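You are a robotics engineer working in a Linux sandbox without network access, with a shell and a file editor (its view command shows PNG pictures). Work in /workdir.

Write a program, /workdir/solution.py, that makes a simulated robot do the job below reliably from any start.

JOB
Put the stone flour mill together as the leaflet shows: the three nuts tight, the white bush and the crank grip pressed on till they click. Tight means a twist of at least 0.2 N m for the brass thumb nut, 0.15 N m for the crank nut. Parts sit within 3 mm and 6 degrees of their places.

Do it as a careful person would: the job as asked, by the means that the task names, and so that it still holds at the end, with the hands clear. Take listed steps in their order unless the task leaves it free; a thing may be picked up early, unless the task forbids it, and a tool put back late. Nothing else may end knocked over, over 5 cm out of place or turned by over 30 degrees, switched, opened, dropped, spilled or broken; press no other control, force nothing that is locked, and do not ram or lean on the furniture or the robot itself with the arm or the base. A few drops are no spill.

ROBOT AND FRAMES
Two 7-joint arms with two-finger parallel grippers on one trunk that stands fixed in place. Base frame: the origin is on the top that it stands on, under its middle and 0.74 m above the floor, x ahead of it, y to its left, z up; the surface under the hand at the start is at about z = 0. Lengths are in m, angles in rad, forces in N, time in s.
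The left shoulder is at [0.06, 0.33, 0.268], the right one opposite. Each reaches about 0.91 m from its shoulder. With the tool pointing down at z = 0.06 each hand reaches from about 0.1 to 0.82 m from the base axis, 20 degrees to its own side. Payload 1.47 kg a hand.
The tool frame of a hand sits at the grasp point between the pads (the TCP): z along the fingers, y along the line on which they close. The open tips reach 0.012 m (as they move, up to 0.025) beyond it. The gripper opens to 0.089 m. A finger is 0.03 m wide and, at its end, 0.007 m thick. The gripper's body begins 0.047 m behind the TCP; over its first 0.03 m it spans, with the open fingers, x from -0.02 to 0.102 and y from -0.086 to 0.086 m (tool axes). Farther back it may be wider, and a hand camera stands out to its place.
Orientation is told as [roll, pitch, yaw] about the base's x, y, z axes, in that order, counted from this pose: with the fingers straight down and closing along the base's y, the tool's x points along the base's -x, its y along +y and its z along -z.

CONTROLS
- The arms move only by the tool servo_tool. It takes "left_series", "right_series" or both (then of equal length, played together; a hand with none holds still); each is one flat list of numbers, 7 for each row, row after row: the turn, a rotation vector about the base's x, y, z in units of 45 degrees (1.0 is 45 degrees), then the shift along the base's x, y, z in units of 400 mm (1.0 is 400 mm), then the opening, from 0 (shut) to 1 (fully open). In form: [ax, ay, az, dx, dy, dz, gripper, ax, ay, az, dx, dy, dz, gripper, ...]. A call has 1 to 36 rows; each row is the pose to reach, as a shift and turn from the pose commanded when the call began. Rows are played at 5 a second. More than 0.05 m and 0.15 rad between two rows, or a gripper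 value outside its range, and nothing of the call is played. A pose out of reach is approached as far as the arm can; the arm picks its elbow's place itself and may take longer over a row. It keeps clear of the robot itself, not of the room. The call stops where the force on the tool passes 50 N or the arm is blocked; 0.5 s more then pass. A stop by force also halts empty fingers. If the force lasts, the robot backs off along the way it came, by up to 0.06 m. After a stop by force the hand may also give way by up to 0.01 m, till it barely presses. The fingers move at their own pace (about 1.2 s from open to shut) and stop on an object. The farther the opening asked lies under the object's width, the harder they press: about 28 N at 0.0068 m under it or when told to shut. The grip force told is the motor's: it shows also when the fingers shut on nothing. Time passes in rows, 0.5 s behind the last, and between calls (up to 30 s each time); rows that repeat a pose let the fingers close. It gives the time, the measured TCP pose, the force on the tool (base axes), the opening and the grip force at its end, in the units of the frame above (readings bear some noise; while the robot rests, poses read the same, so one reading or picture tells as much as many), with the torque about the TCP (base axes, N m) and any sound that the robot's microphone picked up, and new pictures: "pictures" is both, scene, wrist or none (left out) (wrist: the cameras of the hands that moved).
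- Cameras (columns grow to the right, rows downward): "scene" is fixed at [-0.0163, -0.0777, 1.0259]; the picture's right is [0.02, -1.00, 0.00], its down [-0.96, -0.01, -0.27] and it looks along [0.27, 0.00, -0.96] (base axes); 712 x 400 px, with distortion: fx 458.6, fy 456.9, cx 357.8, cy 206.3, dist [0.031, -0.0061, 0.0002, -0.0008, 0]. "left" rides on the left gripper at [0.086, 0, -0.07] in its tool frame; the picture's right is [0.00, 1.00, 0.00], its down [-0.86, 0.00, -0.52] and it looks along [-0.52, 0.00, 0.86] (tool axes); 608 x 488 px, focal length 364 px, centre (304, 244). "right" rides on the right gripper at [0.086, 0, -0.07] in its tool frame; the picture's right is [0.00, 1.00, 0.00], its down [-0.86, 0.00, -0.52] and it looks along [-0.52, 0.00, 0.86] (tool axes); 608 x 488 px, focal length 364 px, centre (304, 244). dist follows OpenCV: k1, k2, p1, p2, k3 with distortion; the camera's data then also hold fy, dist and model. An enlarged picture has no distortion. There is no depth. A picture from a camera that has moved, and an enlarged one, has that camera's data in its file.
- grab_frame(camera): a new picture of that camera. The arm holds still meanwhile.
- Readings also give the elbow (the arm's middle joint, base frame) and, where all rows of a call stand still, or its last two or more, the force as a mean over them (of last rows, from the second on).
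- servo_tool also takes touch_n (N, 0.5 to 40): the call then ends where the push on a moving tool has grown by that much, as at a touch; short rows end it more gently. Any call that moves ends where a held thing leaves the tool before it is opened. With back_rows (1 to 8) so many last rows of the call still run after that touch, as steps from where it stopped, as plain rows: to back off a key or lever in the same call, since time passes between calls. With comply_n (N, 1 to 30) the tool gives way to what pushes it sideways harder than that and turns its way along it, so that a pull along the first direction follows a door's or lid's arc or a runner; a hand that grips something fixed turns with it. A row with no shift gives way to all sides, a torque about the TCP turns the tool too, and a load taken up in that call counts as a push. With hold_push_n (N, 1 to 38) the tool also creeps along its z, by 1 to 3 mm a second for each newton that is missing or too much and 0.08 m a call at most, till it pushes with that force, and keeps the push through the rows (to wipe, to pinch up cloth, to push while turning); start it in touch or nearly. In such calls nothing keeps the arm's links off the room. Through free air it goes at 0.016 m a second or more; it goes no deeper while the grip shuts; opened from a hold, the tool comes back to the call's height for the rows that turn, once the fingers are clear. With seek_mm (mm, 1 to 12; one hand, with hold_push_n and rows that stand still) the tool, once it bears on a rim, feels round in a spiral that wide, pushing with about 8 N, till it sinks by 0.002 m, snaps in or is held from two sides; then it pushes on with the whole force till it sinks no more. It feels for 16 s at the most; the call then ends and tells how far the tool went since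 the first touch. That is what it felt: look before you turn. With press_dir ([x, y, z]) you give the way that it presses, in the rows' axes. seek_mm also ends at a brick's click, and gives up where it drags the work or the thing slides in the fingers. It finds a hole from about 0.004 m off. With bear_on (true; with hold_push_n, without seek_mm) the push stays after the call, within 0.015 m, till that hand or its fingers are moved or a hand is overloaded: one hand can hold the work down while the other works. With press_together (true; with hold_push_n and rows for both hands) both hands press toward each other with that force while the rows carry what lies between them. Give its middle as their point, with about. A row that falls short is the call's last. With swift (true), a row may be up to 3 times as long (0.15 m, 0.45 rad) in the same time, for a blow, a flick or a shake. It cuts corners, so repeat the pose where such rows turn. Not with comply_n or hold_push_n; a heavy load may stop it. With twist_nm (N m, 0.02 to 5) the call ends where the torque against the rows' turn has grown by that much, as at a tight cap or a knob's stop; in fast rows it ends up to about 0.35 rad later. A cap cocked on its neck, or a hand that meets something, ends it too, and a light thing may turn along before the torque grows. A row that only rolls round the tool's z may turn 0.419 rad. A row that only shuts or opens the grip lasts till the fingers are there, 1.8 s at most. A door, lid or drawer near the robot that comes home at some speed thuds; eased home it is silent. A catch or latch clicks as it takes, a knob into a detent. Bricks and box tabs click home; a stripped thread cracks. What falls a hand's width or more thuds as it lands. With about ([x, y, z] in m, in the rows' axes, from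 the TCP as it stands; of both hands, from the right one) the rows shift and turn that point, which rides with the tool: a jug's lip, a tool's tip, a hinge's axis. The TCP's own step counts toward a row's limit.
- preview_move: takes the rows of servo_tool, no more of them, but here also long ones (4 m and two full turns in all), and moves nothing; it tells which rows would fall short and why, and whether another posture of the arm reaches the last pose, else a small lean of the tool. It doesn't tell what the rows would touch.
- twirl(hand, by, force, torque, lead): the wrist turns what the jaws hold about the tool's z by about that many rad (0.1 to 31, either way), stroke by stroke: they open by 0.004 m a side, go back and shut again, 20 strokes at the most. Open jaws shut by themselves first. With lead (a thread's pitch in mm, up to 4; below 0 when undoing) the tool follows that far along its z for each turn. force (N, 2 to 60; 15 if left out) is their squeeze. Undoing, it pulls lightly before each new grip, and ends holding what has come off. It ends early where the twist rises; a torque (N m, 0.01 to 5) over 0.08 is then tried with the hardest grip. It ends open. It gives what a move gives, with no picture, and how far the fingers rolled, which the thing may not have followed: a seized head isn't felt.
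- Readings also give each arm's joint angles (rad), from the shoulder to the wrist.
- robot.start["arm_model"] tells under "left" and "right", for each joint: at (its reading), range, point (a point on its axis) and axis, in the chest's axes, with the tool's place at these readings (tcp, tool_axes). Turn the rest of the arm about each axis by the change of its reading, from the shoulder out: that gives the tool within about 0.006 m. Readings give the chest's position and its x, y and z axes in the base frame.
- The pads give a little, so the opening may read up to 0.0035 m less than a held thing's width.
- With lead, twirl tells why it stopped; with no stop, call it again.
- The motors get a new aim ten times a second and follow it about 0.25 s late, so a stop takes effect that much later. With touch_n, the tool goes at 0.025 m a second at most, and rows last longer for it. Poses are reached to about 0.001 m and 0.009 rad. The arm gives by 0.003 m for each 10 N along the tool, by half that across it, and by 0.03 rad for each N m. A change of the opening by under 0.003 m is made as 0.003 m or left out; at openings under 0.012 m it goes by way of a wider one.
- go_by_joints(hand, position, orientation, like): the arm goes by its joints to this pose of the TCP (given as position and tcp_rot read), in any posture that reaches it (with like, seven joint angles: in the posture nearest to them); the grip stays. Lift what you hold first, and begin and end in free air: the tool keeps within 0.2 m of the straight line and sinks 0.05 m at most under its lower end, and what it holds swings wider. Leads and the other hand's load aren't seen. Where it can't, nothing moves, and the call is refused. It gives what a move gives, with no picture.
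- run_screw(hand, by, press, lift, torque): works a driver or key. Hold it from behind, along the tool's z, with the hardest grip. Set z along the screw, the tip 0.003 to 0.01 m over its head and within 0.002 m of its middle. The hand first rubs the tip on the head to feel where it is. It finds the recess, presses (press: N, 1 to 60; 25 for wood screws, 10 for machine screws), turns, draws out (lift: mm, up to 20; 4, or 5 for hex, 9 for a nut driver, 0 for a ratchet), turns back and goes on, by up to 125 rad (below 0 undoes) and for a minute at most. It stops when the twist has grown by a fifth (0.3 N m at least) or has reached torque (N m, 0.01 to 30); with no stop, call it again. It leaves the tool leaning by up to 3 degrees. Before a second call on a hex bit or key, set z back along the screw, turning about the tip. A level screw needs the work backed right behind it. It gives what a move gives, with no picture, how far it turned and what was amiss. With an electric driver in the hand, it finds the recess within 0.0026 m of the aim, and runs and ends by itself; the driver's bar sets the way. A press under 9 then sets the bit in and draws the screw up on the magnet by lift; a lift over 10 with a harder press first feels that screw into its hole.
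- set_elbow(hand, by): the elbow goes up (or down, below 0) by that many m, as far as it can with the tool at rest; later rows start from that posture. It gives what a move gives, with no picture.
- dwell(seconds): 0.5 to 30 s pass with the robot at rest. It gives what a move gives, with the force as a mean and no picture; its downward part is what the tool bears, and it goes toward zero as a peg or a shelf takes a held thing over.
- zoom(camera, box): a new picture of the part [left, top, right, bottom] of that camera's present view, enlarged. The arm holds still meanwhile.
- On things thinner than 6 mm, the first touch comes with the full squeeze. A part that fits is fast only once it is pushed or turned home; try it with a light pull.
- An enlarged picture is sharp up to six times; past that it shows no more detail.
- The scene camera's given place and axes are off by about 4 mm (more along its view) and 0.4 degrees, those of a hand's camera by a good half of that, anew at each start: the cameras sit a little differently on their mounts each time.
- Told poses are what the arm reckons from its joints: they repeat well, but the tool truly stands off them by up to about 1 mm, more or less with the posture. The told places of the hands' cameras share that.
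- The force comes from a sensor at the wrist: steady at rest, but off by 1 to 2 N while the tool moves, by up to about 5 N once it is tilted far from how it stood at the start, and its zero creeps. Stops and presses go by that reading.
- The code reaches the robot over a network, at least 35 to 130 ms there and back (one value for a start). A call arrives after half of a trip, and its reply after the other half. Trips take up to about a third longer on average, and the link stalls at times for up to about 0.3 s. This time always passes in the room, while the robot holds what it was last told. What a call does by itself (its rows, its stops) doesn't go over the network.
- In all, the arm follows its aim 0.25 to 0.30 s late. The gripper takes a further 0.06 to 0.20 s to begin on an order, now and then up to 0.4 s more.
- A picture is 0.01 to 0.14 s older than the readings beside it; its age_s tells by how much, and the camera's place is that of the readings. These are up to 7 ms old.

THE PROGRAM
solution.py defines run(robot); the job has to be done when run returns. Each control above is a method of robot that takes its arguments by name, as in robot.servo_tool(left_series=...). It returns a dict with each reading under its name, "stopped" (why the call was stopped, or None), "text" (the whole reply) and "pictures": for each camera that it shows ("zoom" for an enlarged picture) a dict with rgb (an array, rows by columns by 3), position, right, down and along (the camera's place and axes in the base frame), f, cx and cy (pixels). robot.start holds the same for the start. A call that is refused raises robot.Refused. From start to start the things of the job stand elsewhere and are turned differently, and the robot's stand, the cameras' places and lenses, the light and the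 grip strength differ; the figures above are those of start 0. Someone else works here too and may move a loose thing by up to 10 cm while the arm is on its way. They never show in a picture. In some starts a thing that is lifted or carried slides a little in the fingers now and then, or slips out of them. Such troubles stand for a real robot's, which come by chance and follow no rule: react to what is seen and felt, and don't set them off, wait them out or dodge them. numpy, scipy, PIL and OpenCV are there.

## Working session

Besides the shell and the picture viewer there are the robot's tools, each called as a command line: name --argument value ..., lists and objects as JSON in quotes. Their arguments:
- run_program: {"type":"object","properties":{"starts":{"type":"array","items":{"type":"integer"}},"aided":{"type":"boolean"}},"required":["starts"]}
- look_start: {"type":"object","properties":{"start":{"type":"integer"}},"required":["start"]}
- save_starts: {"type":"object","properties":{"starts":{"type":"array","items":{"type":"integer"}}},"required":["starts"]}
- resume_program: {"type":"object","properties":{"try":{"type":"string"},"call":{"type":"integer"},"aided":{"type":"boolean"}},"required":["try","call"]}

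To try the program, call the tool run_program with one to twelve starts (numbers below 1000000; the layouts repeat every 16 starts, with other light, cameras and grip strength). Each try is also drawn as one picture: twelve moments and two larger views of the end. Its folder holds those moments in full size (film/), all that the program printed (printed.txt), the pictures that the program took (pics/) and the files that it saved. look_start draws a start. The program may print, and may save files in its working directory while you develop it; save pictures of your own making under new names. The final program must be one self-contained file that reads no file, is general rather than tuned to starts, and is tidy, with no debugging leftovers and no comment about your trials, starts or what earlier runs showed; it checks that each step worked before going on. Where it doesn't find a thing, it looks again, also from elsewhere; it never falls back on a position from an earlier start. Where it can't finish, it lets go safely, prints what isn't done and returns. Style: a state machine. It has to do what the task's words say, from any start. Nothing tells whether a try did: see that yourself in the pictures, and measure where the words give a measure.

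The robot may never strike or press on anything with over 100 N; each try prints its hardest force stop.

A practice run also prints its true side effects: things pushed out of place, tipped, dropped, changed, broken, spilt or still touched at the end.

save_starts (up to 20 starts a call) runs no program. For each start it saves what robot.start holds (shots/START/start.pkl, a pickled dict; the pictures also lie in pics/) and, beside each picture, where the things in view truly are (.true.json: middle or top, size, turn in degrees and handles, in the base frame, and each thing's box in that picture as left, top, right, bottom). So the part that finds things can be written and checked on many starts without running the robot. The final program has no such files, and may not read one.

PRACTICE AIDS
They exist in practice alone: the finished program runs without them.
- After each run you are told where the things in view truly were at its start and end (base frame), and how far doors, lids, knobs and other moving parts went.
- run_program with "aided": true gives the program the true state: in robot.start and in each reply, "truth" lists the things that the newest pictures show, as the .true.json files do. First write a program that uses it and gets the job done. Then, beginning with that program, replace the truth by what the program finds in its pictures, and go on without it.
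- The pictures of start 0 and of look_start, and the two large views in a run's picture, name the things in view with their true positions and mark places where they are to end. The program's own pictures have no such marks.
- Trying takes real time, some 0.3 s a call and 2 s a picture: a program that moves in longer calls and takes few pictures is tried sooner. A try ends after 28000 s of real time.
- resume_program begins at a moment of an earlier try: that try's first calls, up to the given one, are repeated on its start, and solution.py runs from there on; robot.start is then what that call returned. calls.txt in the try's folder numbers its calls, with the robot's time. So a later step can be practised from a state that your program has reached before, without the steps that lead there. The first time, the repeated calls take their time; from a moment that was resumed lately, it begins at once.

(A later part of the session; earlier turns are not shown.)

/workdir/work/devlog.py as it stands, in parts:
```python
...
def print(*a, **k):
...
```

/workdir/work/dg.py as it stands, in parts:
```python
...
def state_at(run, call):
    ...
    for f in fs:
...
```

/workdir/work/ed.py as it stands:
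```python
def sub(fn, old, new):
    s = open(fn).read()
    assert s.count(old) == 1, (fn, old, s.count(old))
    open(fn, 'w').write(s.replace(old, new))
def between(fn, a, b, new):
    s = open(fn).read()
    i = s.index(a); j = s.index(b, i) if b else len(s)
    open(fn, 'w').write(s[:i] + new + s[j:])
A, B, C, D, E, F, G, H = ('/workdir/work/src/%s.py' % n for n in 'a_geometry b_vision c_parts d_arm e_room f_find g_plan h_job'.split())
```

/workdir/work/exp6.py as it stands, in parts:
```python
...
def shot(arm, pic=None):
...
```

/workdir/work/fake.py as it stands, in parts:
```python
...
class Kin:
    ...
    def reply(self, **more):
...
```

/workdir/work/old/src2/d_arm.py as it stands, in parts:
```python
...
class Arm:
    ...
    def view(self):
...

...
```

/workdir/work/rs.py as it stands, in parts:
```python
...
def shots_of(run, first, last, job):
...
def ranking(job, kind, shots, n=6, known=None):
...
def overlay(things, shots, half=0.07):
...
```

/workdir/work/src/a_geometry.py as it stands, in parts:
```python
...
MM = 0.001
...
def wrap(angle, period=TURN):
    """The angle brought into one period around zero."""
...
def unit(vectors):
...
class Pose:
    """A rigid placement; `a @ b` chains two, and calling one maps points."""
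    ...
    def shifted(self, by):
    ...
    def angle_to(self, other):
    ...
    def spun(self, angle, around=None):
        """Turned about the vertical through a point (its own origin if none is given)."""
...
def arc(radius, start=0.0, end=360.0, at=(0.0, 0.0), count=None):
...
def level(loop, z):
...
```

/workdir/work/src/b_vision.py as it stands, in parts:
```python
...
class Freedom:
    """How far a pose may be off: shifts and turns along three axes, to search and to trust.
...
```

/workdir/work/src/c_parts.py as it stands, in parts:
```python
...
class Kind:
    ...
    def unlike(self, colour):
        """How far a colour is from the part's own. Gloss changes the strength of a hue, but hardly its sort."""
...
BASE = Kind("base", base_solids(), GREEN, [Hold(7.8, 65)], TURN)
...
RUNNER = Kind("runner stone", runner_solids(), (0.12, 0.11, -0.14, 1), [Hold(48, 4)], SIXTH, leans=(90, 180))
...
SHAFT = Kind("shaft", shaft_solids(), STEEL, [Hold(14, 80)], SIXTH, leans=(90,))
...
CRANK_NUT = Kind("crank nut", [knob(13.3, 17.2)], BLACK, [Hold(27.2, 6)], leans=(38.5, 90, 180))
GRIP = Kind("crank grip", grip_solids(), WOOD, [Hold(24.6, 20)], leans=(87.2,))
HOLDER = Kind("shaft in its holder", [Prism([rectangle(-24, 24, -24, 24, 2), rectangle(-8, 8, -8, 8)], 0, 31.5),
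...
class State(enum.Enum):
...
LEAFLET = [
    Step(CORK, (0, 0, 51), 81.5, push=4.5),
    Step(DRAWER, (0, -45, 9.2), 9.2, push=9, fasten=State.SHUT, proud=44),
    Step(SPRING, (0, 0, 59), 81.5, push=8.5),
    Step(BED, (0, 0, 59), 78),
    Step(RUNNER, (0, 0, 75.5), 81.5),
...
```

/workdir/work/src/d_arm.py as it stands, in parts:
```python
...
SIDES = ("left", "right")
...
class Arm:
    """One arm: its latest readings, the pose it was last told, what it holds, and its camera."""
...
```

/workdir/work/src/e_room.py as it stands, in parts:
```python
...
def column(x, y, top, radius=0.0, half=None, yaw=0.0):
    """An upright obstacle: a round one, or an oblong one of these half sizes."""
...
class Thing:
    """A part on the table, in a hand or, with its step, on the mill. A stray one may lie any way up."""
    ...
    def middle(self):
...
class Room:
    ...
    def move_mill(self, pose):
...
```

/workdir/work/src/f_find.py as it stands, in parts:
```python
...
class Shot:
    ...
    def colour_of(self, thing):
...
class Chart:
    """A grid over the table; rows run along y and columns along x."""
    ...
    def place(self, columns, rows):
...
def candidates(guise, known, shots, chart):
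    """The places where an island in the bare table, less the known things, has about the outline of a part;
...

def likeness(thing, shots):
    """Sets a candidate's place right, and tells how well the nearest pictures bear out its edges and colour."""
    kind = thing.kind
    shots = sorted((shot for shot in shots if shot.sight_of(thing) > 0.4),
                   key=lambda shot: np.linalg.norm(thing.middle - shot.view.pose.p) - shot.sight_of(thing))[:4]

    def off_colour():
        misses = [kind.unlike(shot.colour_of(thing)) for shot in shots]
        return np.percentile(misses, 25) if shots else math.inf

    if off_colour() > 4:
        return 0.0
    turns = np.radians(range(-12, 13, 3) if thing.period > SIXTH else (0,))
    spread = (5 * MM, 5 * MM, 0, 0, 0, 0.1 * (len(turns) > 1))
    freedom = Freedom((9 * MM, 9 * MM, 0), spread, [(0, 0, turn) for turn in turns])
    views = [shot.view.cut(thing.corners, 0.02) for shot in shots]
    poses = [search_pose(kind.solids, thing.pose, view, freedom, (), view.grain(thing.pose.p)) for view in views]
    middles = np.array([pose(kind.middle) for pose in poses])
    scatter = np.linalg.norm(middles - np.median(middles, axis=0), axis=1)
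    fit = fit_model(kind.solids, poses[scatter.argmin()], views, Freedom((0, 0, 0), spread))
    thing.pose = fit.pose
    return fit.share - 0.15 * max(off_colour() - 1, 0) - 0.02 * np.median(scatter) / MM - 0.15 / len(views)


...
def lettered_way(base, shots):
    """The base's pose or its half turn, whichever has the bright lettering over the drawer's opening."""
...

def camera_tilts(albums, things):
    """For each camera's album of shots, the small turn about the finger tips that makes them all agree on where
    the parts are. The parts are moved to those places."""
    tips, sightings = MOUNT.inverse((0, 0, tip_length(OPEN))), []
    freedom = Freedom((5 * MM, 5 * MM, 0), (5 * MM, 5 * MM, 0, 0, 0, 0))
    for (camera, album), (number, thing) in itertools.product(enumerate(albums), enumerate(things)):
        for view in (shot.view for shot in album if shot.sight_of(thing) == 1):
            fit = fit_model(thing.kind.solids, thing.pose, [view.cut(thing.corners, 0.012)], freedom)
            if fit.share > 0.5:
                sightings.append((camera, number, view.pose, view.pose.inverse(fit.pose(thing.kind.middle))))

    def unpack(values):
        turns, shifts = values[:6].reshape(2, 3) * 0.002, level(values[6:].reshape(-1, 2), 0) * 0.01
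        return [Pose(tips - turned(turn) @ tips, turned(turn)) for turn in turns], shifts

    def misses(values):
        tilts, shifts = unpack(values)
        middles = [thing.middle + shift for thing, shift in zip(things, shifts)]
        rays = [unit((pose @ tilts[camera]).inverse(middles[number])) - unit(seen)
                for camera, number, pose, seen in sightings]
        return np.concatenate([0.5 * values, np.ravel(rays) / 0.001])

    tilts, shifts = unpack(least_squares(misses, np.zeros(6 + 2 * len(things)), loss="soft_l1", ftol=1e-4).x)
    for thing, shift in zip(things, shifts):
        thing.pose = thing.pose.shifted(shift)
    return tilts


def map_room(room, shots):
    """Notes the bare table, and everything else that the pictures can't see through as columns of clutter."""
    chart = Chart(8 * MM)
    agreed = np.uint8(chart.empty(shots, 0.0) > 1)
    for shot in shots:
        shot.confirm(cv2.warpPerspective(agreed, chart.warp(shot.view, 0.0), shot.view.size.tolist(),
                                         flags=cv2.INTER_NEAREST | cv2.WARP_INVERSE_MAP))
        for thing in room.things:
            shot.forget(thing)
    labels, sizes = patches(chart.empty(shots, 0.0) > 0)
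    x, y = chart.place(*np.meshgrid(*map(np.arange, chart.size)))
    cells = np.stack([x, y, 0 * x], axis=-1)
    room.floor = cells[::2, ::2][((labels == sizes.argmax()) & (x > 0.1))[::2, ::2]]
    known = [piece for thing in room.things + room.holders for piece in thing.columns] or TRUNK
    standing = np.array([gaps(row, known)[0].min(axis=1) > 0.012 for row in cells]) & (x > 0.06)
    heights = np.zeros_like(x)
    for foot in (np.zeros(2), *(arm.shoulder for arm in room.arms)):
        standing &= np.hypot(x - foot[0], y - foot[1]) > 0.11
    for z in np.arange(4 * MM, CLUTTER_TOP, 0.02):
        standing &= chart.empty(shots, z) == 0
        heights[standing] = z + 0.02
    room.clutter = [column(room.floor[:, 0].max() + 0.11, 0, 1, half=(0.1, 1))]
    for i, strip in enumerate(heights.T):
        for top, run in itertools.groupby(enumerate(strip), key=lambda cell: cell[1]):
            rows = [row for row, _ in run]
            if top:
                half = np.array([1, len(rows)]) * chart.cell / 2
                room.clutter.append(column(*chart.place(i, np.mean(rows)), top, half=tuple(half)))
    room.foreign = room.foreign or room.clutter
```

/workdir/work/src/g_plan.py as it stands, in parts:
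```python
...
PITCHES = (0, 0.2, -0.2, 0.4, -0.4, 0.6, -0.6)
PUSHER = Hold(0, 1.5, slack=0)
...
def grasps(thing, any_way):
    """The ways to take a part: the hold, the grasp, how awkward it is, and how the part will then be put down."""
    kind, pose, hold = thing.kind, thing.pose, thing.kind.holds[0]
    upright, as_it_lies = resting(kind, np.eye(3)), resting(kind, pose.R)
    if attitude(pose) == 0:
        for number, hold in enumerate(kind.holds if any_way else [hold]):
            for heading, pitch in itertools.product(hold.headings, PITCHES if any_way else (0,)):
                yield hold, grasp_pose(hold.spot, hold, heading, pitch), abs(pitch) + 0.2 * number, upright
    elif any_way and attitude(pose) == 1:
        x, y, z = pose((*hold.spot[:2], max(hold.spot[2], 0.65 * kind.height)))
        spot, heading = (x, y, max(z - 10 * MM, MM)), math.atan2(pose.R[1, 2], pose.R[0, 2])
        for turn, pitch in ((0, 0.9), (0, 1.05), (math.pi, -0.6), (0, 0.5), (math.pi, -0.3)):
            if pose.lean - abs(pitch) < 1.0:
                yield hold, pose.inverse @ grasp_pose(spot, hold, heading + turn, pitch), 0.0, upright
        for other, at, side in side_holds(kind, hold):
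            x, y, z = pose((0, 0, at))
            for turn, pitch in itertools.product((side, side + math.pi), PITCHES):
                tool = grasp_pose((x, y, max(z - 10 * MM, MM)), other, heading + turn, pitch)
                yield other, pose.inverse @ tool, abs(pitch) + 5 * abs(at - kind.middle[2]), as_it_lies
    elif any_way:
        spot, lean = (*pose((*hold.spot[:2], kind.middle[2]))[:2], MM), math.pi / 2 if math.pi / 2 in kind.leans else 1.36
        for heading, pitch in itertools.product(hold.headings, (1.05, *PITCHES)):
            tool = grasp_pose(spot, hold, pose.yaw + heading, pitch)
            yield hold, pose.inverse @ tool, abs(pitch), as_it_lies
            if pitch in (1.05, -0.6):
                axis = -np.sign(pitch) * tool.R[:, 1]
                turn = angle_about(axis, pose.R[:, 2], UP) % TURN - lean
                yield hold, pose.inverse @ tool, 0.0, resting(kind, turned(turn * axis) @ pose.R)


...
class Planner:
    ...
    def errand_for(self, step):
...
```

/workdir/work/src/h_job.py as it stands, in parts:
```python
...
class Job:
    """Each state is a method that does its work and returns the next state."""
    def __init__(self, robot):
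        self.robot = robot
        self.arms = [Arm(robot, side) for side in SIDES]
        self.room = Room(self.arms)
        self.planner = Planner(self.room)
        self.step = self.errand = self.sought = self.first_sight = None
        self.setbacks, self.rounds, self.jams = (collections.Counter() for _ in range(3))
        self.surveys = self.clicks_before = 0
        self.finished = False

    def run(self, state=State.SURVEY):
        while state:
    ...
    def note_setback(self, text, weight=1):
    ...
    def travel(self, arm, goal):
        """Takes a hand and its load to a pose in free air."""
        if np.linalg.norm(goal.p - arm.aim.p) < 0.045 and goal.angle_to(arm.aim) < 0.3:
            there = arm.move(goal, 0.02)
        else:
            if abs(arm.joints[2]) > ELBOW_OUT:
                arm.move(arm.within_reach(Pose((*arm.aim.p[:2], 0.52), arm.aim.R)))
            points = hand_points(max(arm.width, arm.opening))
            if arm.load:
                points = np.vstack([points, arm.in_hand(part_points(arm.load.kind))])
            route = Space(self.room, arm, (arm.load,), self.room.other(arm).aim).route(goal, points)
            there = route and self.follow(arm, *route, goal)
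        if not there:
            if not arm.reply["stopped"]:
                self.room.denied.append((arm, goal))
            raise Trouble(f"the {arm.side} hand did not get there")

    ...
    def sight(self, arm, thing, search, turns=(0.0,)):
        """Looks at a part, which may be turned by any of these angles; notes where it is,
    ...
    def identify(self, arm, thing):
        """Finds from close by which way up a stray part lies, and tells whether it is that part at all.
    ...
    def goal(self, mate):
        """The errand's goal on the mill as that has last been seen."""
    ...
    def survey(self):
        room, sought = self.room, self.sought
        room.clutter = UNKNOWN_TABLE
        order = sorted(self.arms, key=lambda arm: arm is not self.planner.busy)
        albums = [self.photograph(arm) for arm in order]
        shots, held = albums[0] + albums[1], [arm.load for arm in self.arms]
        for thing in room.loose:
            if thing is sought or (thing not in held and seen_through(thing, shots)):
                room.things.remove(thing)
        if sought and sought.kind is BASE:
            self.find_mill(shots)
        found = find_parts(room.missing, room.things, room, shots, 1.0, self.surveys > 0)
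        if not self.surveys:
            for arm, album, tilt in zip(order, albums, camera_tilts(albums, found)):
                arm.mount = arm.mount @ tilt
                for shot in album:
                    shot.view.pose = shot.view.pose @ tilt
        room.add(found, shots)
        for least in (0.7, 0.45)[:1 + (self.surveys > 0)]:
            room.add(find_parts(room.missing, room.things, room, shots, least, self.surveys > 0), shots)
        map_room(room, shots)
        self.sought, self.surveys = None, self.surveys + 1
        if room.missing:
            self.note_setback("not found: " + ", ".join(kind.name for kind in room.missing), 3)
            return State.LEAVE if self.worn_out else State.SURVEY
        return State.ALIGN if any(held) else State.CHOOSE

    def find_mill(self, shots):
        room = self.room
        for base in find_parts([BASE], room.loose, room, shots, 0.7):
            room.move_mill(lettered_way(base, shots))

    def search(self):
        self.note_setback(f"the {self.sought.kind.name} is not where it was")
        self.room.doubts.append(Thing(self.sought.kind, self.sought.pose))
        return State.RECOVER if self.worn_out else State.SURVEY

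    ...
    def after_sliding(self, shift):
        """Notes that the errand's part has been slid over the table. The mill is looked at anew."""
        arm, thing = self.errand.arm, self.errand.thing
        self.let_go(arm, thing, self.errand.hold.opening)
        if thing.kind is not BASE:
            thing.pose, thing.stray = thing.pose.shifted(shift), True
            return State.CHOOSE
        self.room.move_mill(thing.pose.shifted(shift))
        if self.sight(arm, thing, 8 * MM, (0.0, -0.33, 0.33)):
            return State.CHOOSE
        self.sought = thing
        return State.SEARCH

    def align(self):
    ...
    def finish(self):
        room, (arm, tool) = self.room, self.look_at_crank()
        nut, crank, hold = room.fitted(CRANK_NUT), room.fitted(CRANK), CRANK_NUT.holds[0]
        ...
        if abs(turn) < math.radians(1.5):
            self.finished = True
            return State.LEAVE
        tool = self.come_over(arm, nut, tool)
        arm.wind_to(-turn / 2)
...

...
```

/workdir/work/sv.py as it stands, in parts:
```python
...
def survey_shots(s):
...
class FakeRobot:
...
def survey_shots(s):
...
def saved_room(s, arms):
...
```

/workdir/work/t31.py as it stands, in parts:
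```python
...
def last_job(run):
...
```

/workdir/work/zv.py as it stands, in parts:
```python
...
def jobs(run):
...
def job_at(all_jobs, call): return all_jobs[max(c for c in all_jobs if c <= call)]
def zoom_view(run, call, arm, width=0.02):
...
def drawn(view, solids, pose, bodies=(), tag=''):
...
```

```bash
cd /workdir/work; cat > e1.py <<'EOF'
from ed import *
# wall
sub(F, """    room.floor = cells[::2, ::2][((labels == sizes.argmax()) & (x > 0.1))[::2, ::2]]
""", """    table = (labels == sizes.argmax()) & (x > 0.1)
    room.floor = cells[::2, ::2][table[::2, ::2]]
""")
sub(F, """    room.clutter = [column(room.floor[:, 0].max() + 0.11, 0, 1, half=(0.1, 1))]
""", """    far_edge = x[0, table.sum(axis=0) * chart.cell > 0.24].max(initial=0.6)
    room.clutter = [column(far_edge + 0.105, 0, 1, half=(0.1, 1))]
""")
sub(F, '''    """Notes the bare table, and everything else that the pictures can't see through as columns of clutter."""''',
 '''    """Notes the bare table and, as columns of clutter, the wall along its far edge and everything else that the
    pictures can't see through."""''')
# bumps
sub(H, """            if not arm.reply["stopped"]:
                self.room.denied.append((arm, goal))
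""", """            if "left the tool" not in str(arm.reply["stopped"]):
                self.room.denied.append((arm, goal))
                if arm.reply["stopped"] or np.linalg.norm(arm.force) > 10:
                    self.note_setback(f"the {arm.side} hand met something on its way", 3)
                    self.map_in_doubt = True
""")
sub(H, """        self.finished = False

""", """        self.map_in_doubt = False

""")
sub(H, """            self.finished = True
""", "")
sub(H, """        self.sought, self.surveys = None, self.surveys + 1
""", """        self.sought, self.map_in_doubt, self.surveys = None, False, self.surveys + 1
""")
sub(H, """                return State.LEAVE
            if thing:
""", """                return State.LEAVE
            if self.map_in_doubt:
                return State.SURVEY
            if thing:
""")
# grip rests
sub(C, "leans=(87.2,))", "leans=(87.2, 152, 180))")
sub(G, """        spot, lean = (*pose((*hold.spot[:2], kind.middle[2]))[:2], MM), math.pi / 2 if math.pi / 2 in kind.leans else 1.36
        for heading, pitch in itertools.product(hold.headings, (1.05, *PITCHES)):
""", """        spot = (*pose((*hold.spot[:2], kind.middle[2]))[:2], MM)
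        lean = next((lean for lean in kind.leans if abs(lean - math.pi / 2) < 0.1), 1.36)
        for heading, pitch in itertools.product(hold.headings if pose.lean > 3 else (0, math.pi), (1.05, *PITCHES)):
""")
EOF
grep -n "finished" src/*.py *.py | head; python3 e1.py; cat dry.py | head -60; cat reg.py | head -40
```

```text
src/h_job.py:33:        self.finished = False
src/h_job.py:634:            self.finished = True
dry.py:7:    print('   => finished', job.finished, 'trips', job.trips, 'sim %.0f calls %d cpu %.0f' % (rb.t, rb.calls, time.time() - t0), flush=True)
e1.py:23:sub(H, """        self.finished = False
e1.py:28:sub(H, """            self.finished = True
p2.py:208:sub(H, '''        self.finished = False
p2.py:210:    def run''', '''        self.finished = False
p2.py:371:            self.finished = True
from drylib import *
for s in map(int, sys.argv[1].split(',')):
    rb = Kin(s); job = Dry(rb); job.trips = 0; job.room = saved_room(s, job.arms); job.planner = Planner(job.room); t0 = time.time()
    print('layout', s)
    try: job.run()
    except Exception: traceback.print_exc(file=sys.stdout)
    print('   => finished', job.finished, 'trips', job.trips, 'sim %.0f calls %d cpu %.0f' % (rb.t, rb.calls, time.time() - t0), flush=True)
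from sv import *
import sys
for s in map(int, sys.argv[1].split(',')):
    t0 = time.process_time(); shots = survey_shots(s); rb = FakeRobot(s); room = Room([Arm(rb, side) for side in SIDES])
    room.add(find_parts(room.missing, room.things, room, shots, 1.0), shots); n = len(room.missing)
    room.add(find_parts(room.missing, room.things, room, shots, 0.7), shots)
    ref = saved_room(s, room.arms).things
    bad = [(t.kind.name, round(d * 1000, 1)) for t in room.things for d in [min(apart(t.middle, r.middle) for r in ref if r.kind is t.kind)] if d > 0.004]
    print(s, 'second pass', n, 'missing', [k.name for k in room.missing], 'bad', bad, 'cpu %.0f' % (time.process_time() - t0), flush=True)
```

```bash
cd /workdir/work; sed -i "s/'   => finished', job.finished,/'   => finished', job.step is None and not job.worn_out,/" dry.py; cat > e2.py <<'EOF'
from ed import *
sub(F, '''def likeness(thing, shots):
    """Sets a candidate's place right, and tells how well the nearest pictures bear out its edges and colour."""
''', '''def likeness(thing, shots, riders=()):
    """Sets a candidate's place right, and tells how well the nearest pictures bear out its edges and, unless other
    parts stand on it, its colour."""
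''')
sub(F, """        misses = [kind.unlike(shot.colour_of(thing)) for shot in shots]
""", """        misses = [0.0 if riders else kind.unlike(shot.colour_of(thing)) for shot in shots]
""")
sub(F, "thing.pose, view, freedom, (), view.grain", "thing.pose, view, freedom, riders, view.grain")
sub(F, "views, Freedom((0, 0, 0), spread))", "views, Freedom((0, 0, 0), spread), riders)")
sub(F, '''def camera_tilts(''', '''def find_mill(room, shots):
    """Finds the mill after it has been moved. Once it bears parts, it is taken to have turned by little."""
    base, before, places = room.base, room.base.pose, []
    for _, guess in itertools.islice(candidates(base, room.loose, shots, Chart(2 * MM)), 4):
        guess.pose = guess.pose.spun(wrap(before.yaw - guess.pose.yaw) - wrap(before.yaw - guess.pose.yaw, math.pi))
        for _ in range(2):
            room.move_mill(guess.pose)
            score = likeness(guess, shots, [(thing.kind.solids, thing.pose) for thing in room.mill if thing.step])
        places.append((score, guess.pose if len(room.mill) > 1 else lettered_way(guess, shots)))
    room.move_mill(max([(0.3, before), *places], key=lambda place: place[0])[1])


def camera_tilts(''')
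sub(F, "candidates(base, room.loose", "candidates(Thing(BASE, Pose()), room.loose")
sub(H, "            self.find_mill(shots)\n", "            find_mill(room, shots)\n")
between(H, "    def find_mill(self, shots):", "    def search(self):", "")
sub(H, '''        if self.sight(arm, thing, 8 * MM, (0.0, -0.33, 0.33)):
            return State.CHOOSE
        self.sought = thing
        return State.SEARCH
''', '''        if self.errand.hold is not PUSHER and self.sight(arm, thing, 8 * MM, (0.0, -0.33, 0.33)):
            return State.CHOOSE
        self.sought = thing
        return State.SURVEY if self.errand.hold is PUSHER else State.SEARCH
''')
EOF
python3 e2.py; python3 build.py devlog.py >/dev/null; cat > t72.py <<'E'
from t31 import *
from dg import state_at
import time
run = '040_start118'
for a, b in ((635, 669), (675, 712), (716, 749)):
    job = state_at(run, 625); shots = shots_of(run, a, b, job); room = job.room
    room.things = [t for t in room.things if t.kind is not GRIP]
    t0 = time.time(); find_mill(room, shots)
    print(len(shots), room.base.pose.p / MM, math.degrees(room.base.pose.yaw), 'cpu', time.time() - t0)
    print(likeness(Thing(BASE, room.base.pose), shots, [(t.kind.solids, t.pose) for t in room.mill if t.step]))
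overlay([room.base], shots, 0.12)
E
python3 t72.py; head -12 why.py
```

```text
from fake import *
def why(space, tool, points, rise=0.06):
    arm = space.arm; out = {}
    for tag, t in (('', tool), ('^', tool.raised(rise))):
        j, reach = arm.posture(t); w = t((0, 0, -WRIST))
        out['q5' + tag] = (2.75 - abs(j[4])) / 0.6; out['q7' + tag] = (2.75 - abs(j[6])) / 0.6; out['q6' + tag] = (j[5] - 0.05 - 0.3 * min(abs(j[4]), 1)) / 0.15; out['q4' + tag] = (3.15 - j[3]) / 0.1; out['reach' + tag] = (reach - 0.008) / 0.04
        for a in space.room.arms: out['wrist' + a.side[0] + tag] = (apart(w, a.shoulder) - 0.185) / 0.04
    links = arm.frames(arm.posture(tool)[0])[1]
    out['table'] = (tool(points[points[:, 2] < -0.03])[:, 2].min() - 3 * MM) / 0.012
    for tag, pts, cols, r in (('hand', tool(points), space.for_hand, 0), ('links', links, space.for_links, LINK_RADIUS)):
        beside, above = gaps(pts, cols)
        gap = np.hypot(np.maximum(beside, 0), np.maximum(above, 0)) + np.minimum(np.maximum(beside, above), 0) - rTraceback (most recent call last):
  File "/workdir/work/t72.py", line 8, in <module>
    t0 = time.time(); find_mill(room, shots)
                      ~~~~~~~~~^^^^^^^^^^^^^
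  File "/workdir/work/src/f_find.py", line 228, in find_mill
    for _, guess in itertools.islice(candidates(Thing(BASE, Pose()), room.loose, shots, Chart(2 * MM)), 4):
                    ~~~~~~~~~~~~~~~~^^^^^^^^^^^^^^^^^^^^^^^^^^^^^^^^^^^^^^^^^^^^^^^^^^^^^^^^^^^^^^^^^^^^^^
  File "/workdir/work/src/f_find.py", line 141, in candidates
    match = cv2.filter2D(filled, -1, (core / core.sum() - rim / rim.sum()).astype(np.float32))
cv2.error: OpenCV(4.12.0) :-1: error: (-5:Bad argument) in function 'filter2D'
> Overload resolution failed:
>  - src is not a numpy array, neither a scalar
>  - Expected Ptr<cv::UMat> for argument 'src'
```

View /workdir/work/m.png

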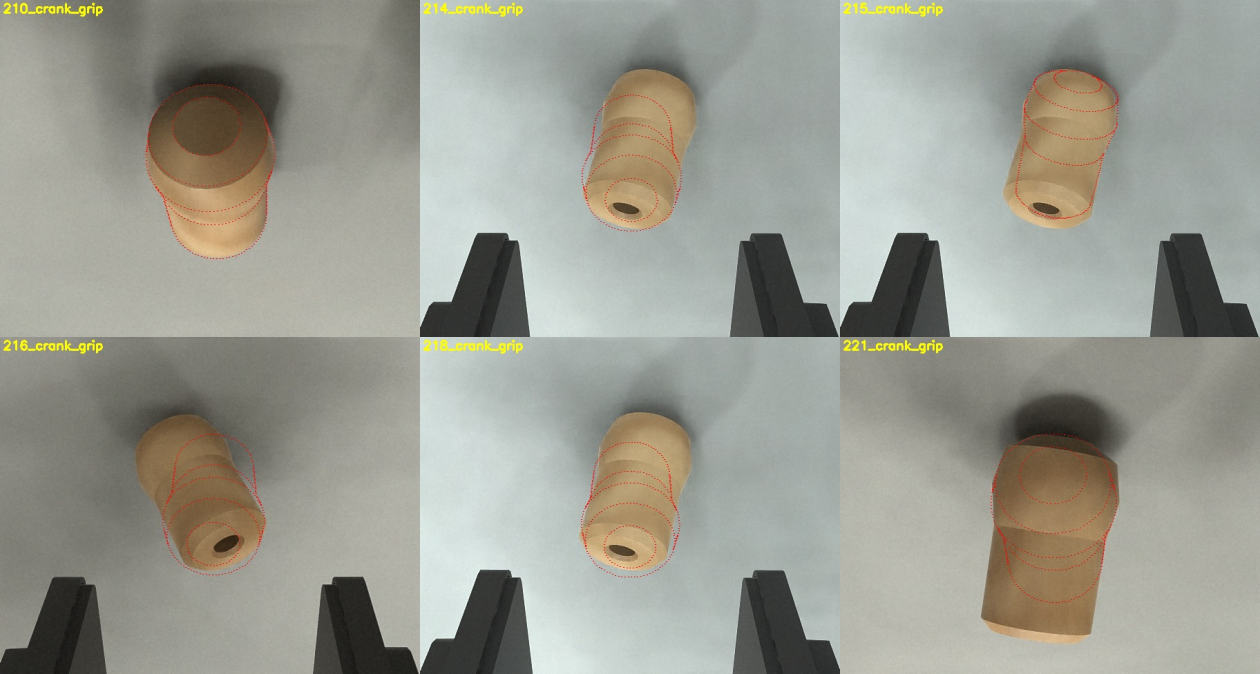

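```bash
cd /workdir/work; ls ../runs/040_start118/pics | grep -v zoom | grep png | tr '\n' ' ' | cut -c1-1500; ls ../runs/040_start118/pics | wc -l;  ls ../runs/040_start126/pics | grep -v zoom | grep png | tr '\n' ' ' | cut -c1-1500; df -h /workdir | tail -1
```

```text
000_left.png 000_right.png 000_scene.png 005_left.png 007_left.png 010_left.png 012_left.png 014_left.png 017_left.png 019_left.png 022_left.png 026_right.png 028_right.png 031_right.png 033_right.png 035_right.png 038_right.png 040_right.png 043_right.png 1003_left.png 1005_left.png 1007_left.png 1009_left.png 1011_left.png 1013_left.png 1015_left.png 113_right.png 115_right.png 118_right.png 120_right.png 122_right.png 124_right.png 126_right.png 129_right.png 132_left.png 134_left.png 137_left.png 139_left.png 141_left.png 143_left.png 146_left.png 148_left.png 602_left.png 691_left.png 693_left.png 695_left.png 697_left.png 699_left.png 701_left.png 703_left.png 705_left.png 709_right.png 711_right.png 713_right.png 715_right.png 718_right.png 720_right.png 722_right.png 724_right.png 736_right.png 738_right.png 740_right.png 742_right.png 744_right.png 746_right.png 748_right.png 750_right.png 753_left.png 755_left.png 757_left.png 760_left.png 762_left.png 764_left.png 766_left.png 768_left.png 774_left.png 776_left.png 778_left.png 780_left.png 782_left.png 784_left.png 786_left.png 788_left.png 791_right.png 793_right.png 795_right.png 797_right.png 799_right.png 801_right.png 803_right.png 805_right.png 818_right.png 820_right.png 822_right.png 824_right.png 826_right.png 828_right.png 830_right.png 832_right.png 835_left.png 837_left.png 839_left.png 841_left.png 843_left.png 845_left.png 847_left.png 849_left.png 855_left.png 857_left.png 860_left.png 862_left.png 
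664
000_left.png 000_right.png 000_scene.png 005_left.png 008_left.png 010_left.png 013_left.png 015_left.png 018_left.png 020_left.png 023_left.png 027_right.png 029_right.png 032_right.png 034_right.png 036_right.png 039_right.png 041_right.png 044_right.png 599_right.png 661_left.png 663_left.png 666_left.png 668_left.png 670_left.png 672_left.png 674_left.png 676_left.png 680_right.png 682_right.png 684_right.png 686_right.png 688_right.png 690_right.png 692_right.png 694_right.png 701_right.png 703_right.png 706_right.png 708_right.png 710_right.png 712_right.png 714_right.png 716_right.png 719_left.png 721_left.png 723_left.png 725_left.png 727_left.png 729_left.png 731_left.png 733_left.png 740_left.png 742_left.png 744_left.png 746_left.png 749_left.png 751_left.png 753_left.png 755_left.png 758_right.png 760_right.png 762_right.png 764_right.png 766_right.png 768_right.png 770_right.png 772_right.png 790_left.png 792_left.png 794_left.png 796_left.png 798_left.png 800_left.png 802_left.png 804_left.png 808_right.png 810_right.png 812_right.png 814_right.png 816_right.png 818_right.png 820_right.png 822_right.png 829_right.png 831_right.png 833_right.png 836_right.png 838_right.png 840_right.png 842_right.png 844_right.png 847_left.png 849_left.png 851_left.png 853_left.png 855_left.png 857_left.png 859_left.png 861_left.png 863_left.png 865_left.png 867_left.png 869_left.png 871_left.png 873_left.png 875_left.png 877_left.png 880_right.png 882_right.png 885_right.png 887
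/dev/vda        252G   17G   65G  21% /
```

```bash
cd /workdir/work; sed -i 's/((635, 669), (675, 712), (716, 749))/((691, 724), (736, 768), (774, 805))/' t72.py; python3 t72.py
```

```text
16 [562.035 -73.856  -0.   ] 4.404806194418701 cpu 3.697385311126709
0.592462694122109
16 [561.811 -74.061  -0.   ] 4.249989693220885 cpu 3.731238603591919
0.6500141659626417
16 [562.166 -73.579  -0.   ] 4.122280723249142 cpu 3.5250463485717773
0.5802215942751007
```

View /workdir/work/m.png

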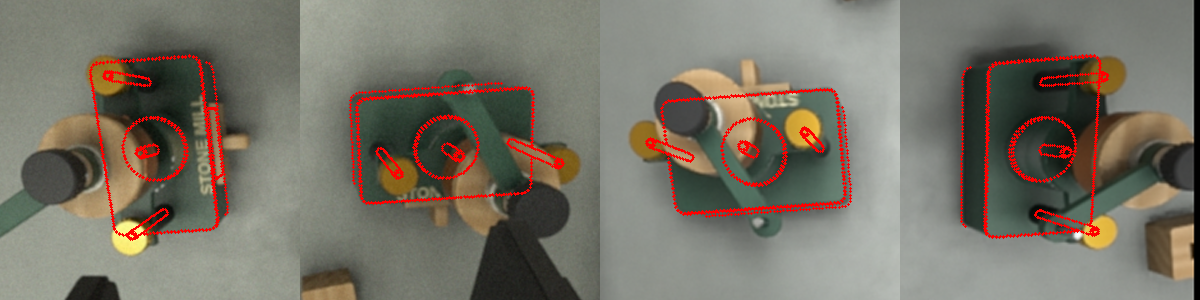

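```bash
cd /workdir/work; cat zv.py | head -30; cat > t73.py <<'E'
from t31 import *
from dg import state_at
from sv import survey_shots, FakeRobot, saved_room
import time
run = '040_start126'
job = last_job(run)
for a, b in ((661, 694), (701, 733)):
    shots = shots_of(run, a, b, job); t0 = time.time(); out = ranking(job, GRIP, shots, 3); print(time.time() - t0)
g = out[0][1]; job.room.things = [t for t in job.room.things if t.kind is not GRIP] + [g]
t0 = time.time(); e = job.planner.errand_for(LEAFLET[-1]); print('errand', e and (e.arm.side, e.ease, math.degrees(e.goal.lean), math.pi - (g.pose @ e.grasp).lean, math.pi - (e.goal @ e.grasp).lean), time.time() - t0)
for s in (3, 5, 8):
    shots = survey_shots(s); rb = FakeRobot(s); room = saved_room(s, [Arm(rb, side) for side in SIDES]); p = room.base.pose
    room.move_mill(p.shifted((0.05, 0.06, 0)).spun(2.0)); find_mill(room, shots); print(s, (room.base.pose.p - p.p) / MM, math.degrees(room.base.pose.angle_to(p)))
E
python3 t73.py
```

```text
"""views of saved zoom pictures, with the Job as it was"""
from rs import *
from dg import _L
import re
def jobs(run):
    out = {}
    for f in glob.glob('/workdir/runs/%s/states/*.pkl' % run):
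        job, calls, n = _L(open(f, 'rb')).load(); out[calls] = job
    return out
def job_at(all_jobs, call): return all_jobs[max(c for c in all_jobs if c <= call)]
def zoom_view(run, call, arm, width=0.02):
    st = start(int(run.split('start')[1]) % 16); calls = [int(l.split()[0]) for l in open('/workdir/runs/%s/calls.txt' % run) if l.strip().endswith('zoom')]
    files = sorted(glob.glob('/workdir/runs/%s/pics/*_zoom.json' % run), key=lambda f: int(f.split('/')[-1].split('_')[0])); assert len(files) == len(calls), (len(files), len(calls))
    f = files[calls.index(call)][:-5]
    c = json.load(open(f + '.json')); c['rgb'] = cv2.imread(f + '.png')[:, :, ::-1]
    cam = lambda c: Pose(np.array(c['position']), np.column_stack([c['right'], c['down'], c['along']]))
    told = tool_of(st, arm.side).inverse @ cam(st['pictures'][arm.side])
    tool = cam(c) @ told.inverse; U, _, V = np.linalg.svd(tool.R); tool = Pose(tool.p, U @ V)
    return View(c, tool @ arm.mount, [(fingers(width), tool)]), tool
def drawn(view, solids, pose, bodies=(), tag=''):
    im = view.rgb[:, :, ::-1].copy()
    for u, v in contour(solids, pose, view, max(0.5e-3, 4 * view.grain(pose.p)), bodies)[1]: cv2.circle(im, (int(round(u)), int(round(v))), 1, (0, 0, 255), -1)
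    cv2.putText(im, tag, (4, 20), 0, 0.7, (0, 255, 255), 2); return im
def aligns(run, names):
    lines = open('/workdir/runs/%s/log.txt' % run).read().split('\n'); kind = None
    for i, l in enumerate(lines):
        m = re.match(r'  errand (.*) (left|right) from', l)
        if m: kind, side = m.groups()
        if l.startswith('INSERT') and kind in names:
            j = next(k for k in range(i + 1, len(lines)) if lines[k].startswith('    at '))
  0.99 crank grip [392. 192.  19.] lean 0 [np.float64(0.3), np.float64(0.4), np.float64(0.5), np.float64(0.7)]
  0.88 crank grip [391. 191.  19.] lean 180 [np.float64(0.2), np.float64(0.3), np.float64(0.4), np.float64(0.7)]
  0.64 crank grip [395. 194.  19.] lean 152 [np.float64(0.3), np.float64(0.6), np.float64(0.5), np.float64(0.6)]
2.4396276473999023
  0.93 crank grip [393. 193.  19.] lean 0 [np.float64(0.2), np.float64(0.5), np.float64(0.7), np.float64(0.8)]
  0.82 crank grip [390. 191.  19.] lean 180 [np.float64(0.2), np.float64(0.3), np.float64(0.7), np.float64(0.4)]
  0.60 crank grip [394. 191.  19.] lean 152 [np.float64(0.4), np.float64(0.2), np.float64(0.7), np.float64(0.7)]
2.3541486263275146
errand ('right', 1.1879832899570466, 0.0, 0.0, 0.0) 0.14064836502075195
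3 [-0.224  0.462  0.   ] 0.39103142033833316
5 [-0.9    2.549  0.   ] 0.10544634453950605
8 [0.121 0.105 0.   ] 0.45190204886646645
```

```bash
cd /workdir/work; cat > t74.py <<'E'
from zv import *
import time
run = '040_start126'; J = jobs(run); ims = []
zooms = [int(l.split()[0]) for l in open('/workdir/runs/%s/calls.txt' % run) if l.strip().endswith('zoom')]
print([z for z in zooms if z > 600])
for call, side in ((639, 1), (677, 0), (716, 1), (764, 1)):
    call = max(z for z in zooms if z <= call); job = job_at(J, call); arm = job.arms[side]; job.room.doubts = []
    view, tool = zoom_view(run, call, arm, 0.04); arm.close_view = lambda *a: view
    g = next(t for t in job.room.things if t.kind is GRIP); t0 = time.time()
    ok = Job.identify(job, arm, g); print(call, ok, g.middle / MM, 'lean %.0f' % math.degrees(g.pose.lean), g.pose.R[:, 2], time.time() - t0)
    ims.append(cv2.resize(drawn(view, GRIP.solids, g.pose), (380, 305)))
    e = job.planner.errand_for(LEAFLET[-1]); print('errand', e and (e.arm.side, e.ease, math.degrees(e.goal.lean), math.pi - (g.pose @ e.grasp).lean, math.pi - (e.goal @ e.grasp).lean), time.time() - t0)
cv2.imwrite('m.png', np.hstack(ims))
E
python3 t74.py
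```

```text
[639, 677, 715, 716, 725, 764]
639 True [397.69  195.281  19.419] lean 152 [ 0.387  0.265 -0.883] 0.8875775337219238
errand ('left', np.float64(0.745836028314526), 87.2, 0.5999999999999992, 0.5309733552908877) 1.2990593910217285
677 True [398.468 195.067  19.419] lean 152 [ 0.357  0.304 -0.883] 0.8166697025299072
errand ('left', np.float64(0.5970214573863873), 87.2, 0.5999999999999996, 0.5309733552905551) 1.1753180027008057
716 True [396.911 194.775  19.419] lean 152 [ 0.38   0.275 -0.883] 0.8530771732330322
errand ('left', np.float64(0.741210766549886), 87.19999999999999, 0.5999999999999992, 0.5309733552906315) 1.2338433265686035
764 True [397.896 195.488  19.419] lean 152 [ 0.384  0.271 -0.883] 0.868903636932373
errand ('left', np.float64(0.7433966178407352), 87.2, 0.5999999999999992, 0.5309733552911196) 1.2212867736816406
```

View /workdir/work/m.png

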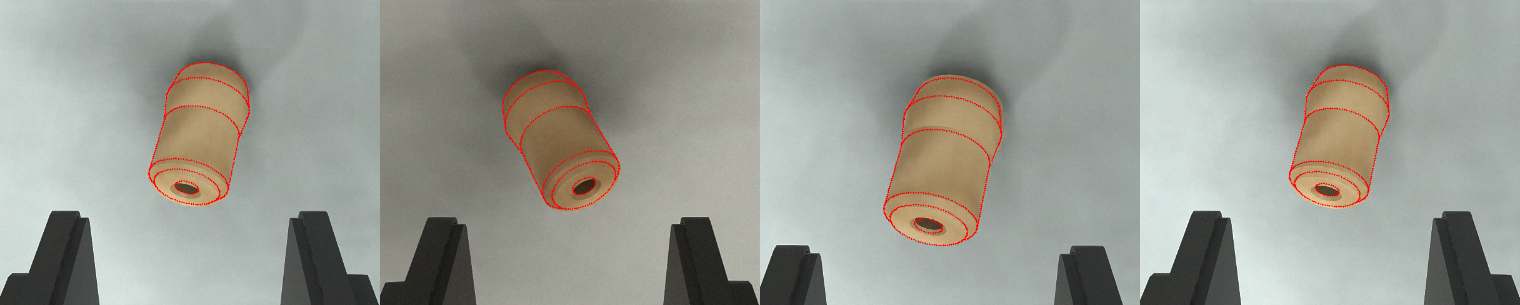

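```bash
cd /workdir/work; sed -n '/^class Lathe/,/^def hidden/p' src/a_geometry.py | grep -nE "^class|def " ; cat > t75.py <<'E'
from fake import *
from scipy.spatial import ConvexHull
rng = np.random.default_rng(0)
def inside(solid, P):
    if isinstance(solid, Lathe):
        r = np.hypot(*(P[:, :2] - solid.at[:2]).T); prof = np.float32(np.array(solid.profile) / MM)
        return np.array([cv2.pointPolygonTest(prof, (float(a), float(b)), False) > 0 for a, b in zip(r / MM, P[:, 2] / MM)])
    if isinstance(solid, Prism):
        n = sum(np.array([cv2.pointPolygonTest(np.float32(l / MM), (float(a), float(b)), False) > 0 for a, b in P[:, :2] / MM]).astype(int) for l in solid.loops)
        inz = (P[:, 2] > solid.low[2]) & (P[:, 2] < solid.high[2])
        return inz & ((n % 2 == 1) | ((n > 0) & (P[:, 2] < (getattr(solid, 'floor', 0) or 0))))
    return np.zeros(len(P), bool)
def pts(kind):
    out = []
    for s in kind.solids:
        if isinstance(s, Lathe): out += [s.at + level(arc(r / MM, count=49) * MM, z) if arc(1.0, count=3).max() > 0.5 and False else s.at + level(arc(r, count=49), z) for r, z in s.profile]
        elif isinstance(s, Prism): out += [level(s.loops[0], z) for z in (s.low[2], s.high[2])]
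    return np.vstack(out)
for kind in dict.fromkeys(s.kind for s in LEAFLET):
    P = rng.uniform(kind.low, kind.high, (12000, 3)); m = np.any([inside(s, P) for s in kind.solids], axis=0); com = P[m].mean(0)
    if not kind.period or kind in (SHAFT, RUNNER): com[:2] = 0
    V = pts(kind); V = V[ConvexHull(V).vertices] - com
    D = unit(rng.normal(size=(1500, 3)))
    for it in range(1500):
        v = V[(D @ V.T).argmax(1)]; g = v - (v * D).sum(1)[:, None] * D
        D = unit(D - 0.006 * (1 if it < 1200 else 0.2) * unit(g + 1e-12))
    up = -D; lean = np.degrees(np.arccos(up[:, 2])); az = np.degrees(np.arctan2(up[:, 1], up[:, 0]))
    round_ = not kind.period or kind in (SHAFT, RUNNER)
    c = collections.Counter((int(round(l / 4) * 4), 0 if round_ or l < 2 or l > 178 else int(round(abs(a) / 15) * 15)) for l, a in zip(lean, az))
    print('%-12s' % kind.name, 'com', (com / MM).round(1), 'leans', np.degrees(kind.leans).round(), {k: round(100 * v / len(D)) for k, v in sorted(c.items()) if v > 10})
E
python3 t75.py
```

```text
1:class Lathe:
4:    def __init__(self, profile, at=(0.0, 0.0)):
14:    def holds(self, points):
18:    def edges(self, eye, step):
34:class Prism:
37:    def __init__(self, loops, z0, z1, floor=0.0):
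44:    def holds(self, points):
49:    def edges(self, eye, step):
59:class Wire:
62:    def __init__(self, points, closed=True):
66:    def holds(self, points):
69:    def edges(self, eye, step):
73:class Box:
76:    def __init__(self, x0, x1, y0, y1, z0, z1):
79:    def holds(self, points):
83:def tube(inner, outer, z0, z1, bevel=0.0, at=(0.0, 0.0)):
89:def hidden(points, eye, bodies):
cork pad     com [0.  0.  3.9] leans [0.] {(0, 0): 43, (88, 0): 9, (92, 0): 7, (180, 0): 41}
drawer       com [-0.5 25.9 12. ] leans [  0. 180.] {(0, 0): 39, (88, 0): 5, (88, 60): 2, (88, 90): 2, (88, 120): 1, (88, 180): 6, (92, 0): 5, (92, 60): 1, (92, 90): 1, (92, 120): 1, (92, 180): 6, (176, 90): 29}
spring       com [0.  0.  7.7] leans [ 0. 90.] {(0, 0): 8, (36, 0): 7, (88, 0): 33, (92, 0): 38, (180, 0): 14}
bed stone    com [0. 0. 8.] leans [ 0. 90.] {(0, 0): 33, (88, 0): 16, (92, 0): 16, (180, 0): 35}
runner stone com [0.  0.  9.8] leans [  0.  90. 180.] {(0, 0): 33, (88, 0): 18, (92, 0): 19, (180, 0): 31}
pillar       com [ 0.   0.  26.7] leans [ 0. 90.] {(0, 0): 2, (88, 0): 47, (92, 0): 48, (180, 0): 2}
casing       com [ 0.   0.  26.6] leans [ 0. 90.] {(0, 0): 17, (88, 0): 32, (92, 0): 35, (180, 0): 17}
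bridge       com [-0.3 -0.   3.8] leans [0.] {(0, 0): 44, (88, 75): 2, (88, 90): 1, (88, 105): 2, (92, 75): 2, (92, 90): 1, (92, 105): 1, (180, 0): 45}
brass nut    com [ 0.   0.  10.3] leans [  0.  43.  90. 180.] {(0, 0): 7, (40, 0): 19, (44, 0): 6, (88, 0): 19, (92, 0): 20, (180, 0): 29}
hopper       com [ 0.   0.  28.8] leans [  0.  70. 180.] {(0, 0): 6, (68, 0): 77, (180, 0): 17}
shaft        com [ 0.   0.  51.7] leans [ 0. 90.] {(88, 0): 51, (92, 0): 49}
lid          com [0.  0.  7.5] leans [  0. 180.] {(0, 0): 48, (88, 0): 8, (92, 0): 5, (180, 0): 40}
bush         com [ 0.   0.  10.3] leans [  0.  60.  90. 180.] {(0, 0): 13, (60, 0): 28, (88, 0): 15, (92, 0): 13, (180, 0): 31}
crank        com [35.5  0.   4.4] leans [   0. -168.] {(0, 0): 34, (88, 90): 12, (92, 90): 12, (108, 90): 21, (168, 0): 9, (168, 15): 2}
washer       com [0.  0.  2.4] leans [0.] {(0, 0): 40, (88, 0): 10, (92, 0): 9, (180, 0): 41}
crank nut    com [ 0.   0.  10.4] leans [  0.  38.  90. 180.] {(0, 0): 8, (36, 0): 25, (88, 0): 18, (92, 0): 20, (180, 0): 29}
crank grip   com [ 0.   0.  19.5] leans [  0.  87. 152. 180.] {(0, 0): 5, (88, 0): 86, (152, 0): 7, (180, 0): 3}
```

```bash
cd /workdir/work; grep -E "thing crank  .*lean [12]" ../runs/0[2-4]*/log.txt | sed 's/  */ /g' | cut -c9-110 | awk -F: '!s[$1]++' ; echo; grep -E "thing (drawer|lid|hopper|runner stone) .*lean [123]" ../runs/0[3-4]*/log.txt | sed 's/  */ /g' | cut -c9-110 | awk '!s[$1 $3]++'; echo; grep -hE "^(crank|drawer): the (crank|drawer) is not where" -c ../runs/0[3-4]*/log.txt | sort | uniq -c
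```

```text
036_start1/log.txt: thing crank [424.12 246.68 5.02] yaw 102 lean 2.93

035_start76/log.txt: thing lid [ 326.1 -219.06 6.95] yaw -0 lean 3.14
036_start0/log.txt: thing hopper [ 404.26 -285. 24.92] yaw 56 lean 1.21
036_start1/log.txt: thing hopper [583.09 165.79 24.92] yaw 24 lean 1.21
036_start14/log.txt: thing runner stone [333.87 239.37 23.7 ] yaw 144 lean 1.57
036_start2/log.txt: thing hopper [160.99 28.73 24.92] yaw -63 lean 1.21
036_start4/log.txt: thing runner stone [641.42 286.33 10. ] yaw -0 lean 3.14
036_start5/log.txt: thing hopper [ 320.52 -281.76 24.92] yaw 47 lean 1.21
036_start7/log.txt: thing hopper [377.96 81.95 24.92] yaw 150 lean 1.21
036_start8/log.txt: thing runner stone [511.42 365.69 10. ] yaw 0 lean 3.14
036_start9/log.txt: thing hopper [395.19 124.49 24.92] yaw -74 lean 1.21
038_start103/log.txt: thing runner stone [306.29 70.79 10. ] yaw -0 lean 3.14
039_start110/log.txt: thing runner stone [221.47 359.62 10. ] yaw 0 lean 3.14
039_start115/log.txt: thing runner stone [ 266.72 -143.08 10. ] yaw 0 lean 3.14
039_start115/log.txt: thing hopper [ 193.69 -155.97 24.92] yaw -168 lean 1.21

     80 0
      9 1
      3 2
      1 3
```

```bash
cd /workdir/work; n=$(grep -n "DROPPED crank " ../runs/036_start1/log.txt | head -1 | cut -d: -f1); tail -n +$n ../runs/036_start1/log.txt | grep -vE '^(\[call|LOCATE|CHECK|CHOOSE|    thing [^c])' | sed 's/  */ /g' | cut -c1-170 | head -50; cat fake.py | head -30
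```

```text
from sv import *
class Kin:
    """Kinematic stand-in: plays rows perfectly."""
    class Refused(Exception): pass
    def __init__(self, s):
        self.start = start(s); self.state = dict(self.start); self.t = 0.0; self.calls = 0
        self.arms = {side: Arm(self, side) for side in SIDES}; self.widths = None; self.log = []
    def put(self, side, pose, width=None, joints=None):
        a = self.arms[side]; j, reach = a.posture(pose)
        if joints is not None: j = np.array(joints)
        elif abs(self.state[side + '_joint angles'][2]) > 0.01:
            j0 = np.array(self.state[side + '_joint angles'])
            def miss(q): t = a.frames(q)[0]; return np.r_[t.p - pose.p, turn_of(t.R @ pose.R.T), 0.003 * (q - j0)]
            j = least_squares(miss, j0).x
        if joints is None and np.abs(j - self.state[side + '_joint angles'])[6] > 6: print('      ?? wind jump')
        if reach < 0 or abs(j[6]) > 3.0: print('      ?? limit', side, pose.p, j, reach)
        self.state[side + '_position'] = pose.p; self.state[side + '_tcp_rot'] = Rotation.from_matrix(pose.R @ DOWN).as_euler('xyz')
        self.state[side + '_joint angles'] = j
        if width is not None: self.state[side + '_gripper_width'] = width
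    def reply(self, **more):
        self.calls += 1
        return {**self.state, 't': self.t, 'stopped': None, **more}
    def servo_tool(self, left_series=None, right_series=None, **o):
        side = 'left' if left_series else 'right'; rows = np.reshape(left_series or right_series, (-1, 7))
        pose = tool_of(self.state, side); last = rows[-1]
        prev = np.zeros(7)
        for r in rows:
            assert np.linalg.norm(r[3:6] - prev[3:6]) * 0.4 <= 0.0501, 'long row'
            prev = r
        self.t += 0.2 * len(rows) + 0.7; assert len(rows) <= 36tail: invalid number of lines: ‘+’
```

```bash
cd /workdir/work; n=$(grep -n "thing crank  .*2.93" ../runs/036_start1/log.txt | head -1 | cut -d: -f1); tail -n +$((n-12)) ../runs/036_start1/log.txt | grep -vE '^(\[call|LOCATE|CHECK|CHOOSE|    thing [^c])' | sed 's/  */ /g' | cut -c1-170 | head -30; grep -c "DROPPED crank  *[n\[]" ../runs/03[69]*/log.txt | grep -v ":0"; grep -hE "DROPPED (crank|drawer)  *(near)? *\[" ../runs/03*/log.txt | cut -c1-90
```

```text
 thing casing [307.27 232.6 26.5 ] yaw -0 lean 0.00
 thing crank grip [544.53 300.32 11.83] yaw 138 lean 1.52
 thing crank nut [ 476.17 -106.01 8.6 ] yaw -0 lean 0.00
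 thing crank [424.12 246.68 5.02] yaw 102 lean 2.93
 ## RESULT runner stone NO WAY
 fit 088 brass nut d [ 0.95 -0.44 0. ] turn [-0. 0. -0.] share 0.78 n 374
GRASP [call 351 t 591 real 764]
 fit 089 brass nut d [0.27 0.23 0. ] turn [-0. 0. -0.] share 0.93 n 362
 fit 090 brass nut d [ 0.42 0.04 -0.43] turn [-0.2 -0.3 0. ] share 0.88 n 365
 width 25.9 F [-0.4 0. -0.5] grip 27.6 off [ 0.91 -0.12 -0.17]
brass nut: could not put it on a free spot of the table: thrown
RECOVER [call 361 t 607 real 782]
SEARCH [call 362 t 608 real 783]
brass nut: the brass nut is not where it was
SURVEY [call 362 t 608 real 783]
 cpu 4.5
 thing cork pad [181.89 134.76 4. ] yaw 0 lean 0.00
 thing casing [307.27 232.6 26.5 ] yaw -0 lean 0.00
 thing crank grip [544.53 300.32 11.83] yaw 138 lean 1.52
 thing crank nut [ 476.17 -106.01 8.6 ] yaw -0 lean 0.00
 thing crank [424.12 246.68 5.02] yaw 102 lean 2.93
 errand brass nut left [342. 192.19 8.5 ] lean 180 > 90 [ 256.21 -138.2 12.35] ease 0.21 w 25.4
 fit 091 brass nut d [ 5.51 -6.28 -0. ] turn [-0. 0. -0.] share 0.62 n 352
 fit 092 brass nut d [ 7.47 -6.79 -0. ] turn [ -0. -0. -50.1] share 0.39 n 360
 fit 093 brass nut d [ 3.89 -3.5 -0. ] turn [ -0. -0. -42.3] share 0.43 n 372
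 fit 094 brass nut d [ 0.3 -0.73 -0. ] turn [-0. -0. 0.] share 0.81 n 387
 fit 095 brass nut d [ 0.9 -0.9 -0. ] turn [0. 0. 0.] share 0.79 n 386
 ## locate (was 180) brass nut mine [343.2 190.56 8.5 ] lean 180 | true ([0.342, 0.192, 0.009], 180, [0.0, 0.017])
GRASP [call 402 t 672 real 860]
 fit 096 brass nut d [-1.41 1.53 0. ] turn [ 0. 0. -0.] share 0.95 n 335
../runs/039_start109/log.txt:1
    DROPPED drawer near [395.9   63.02 129.18] lean 0.44
    DROPPED drawer near [239.84 -72.91  98.83] lean 0.32
    DROPPED drawer near [436.89 -46.84 156.41] lean 0.44
```

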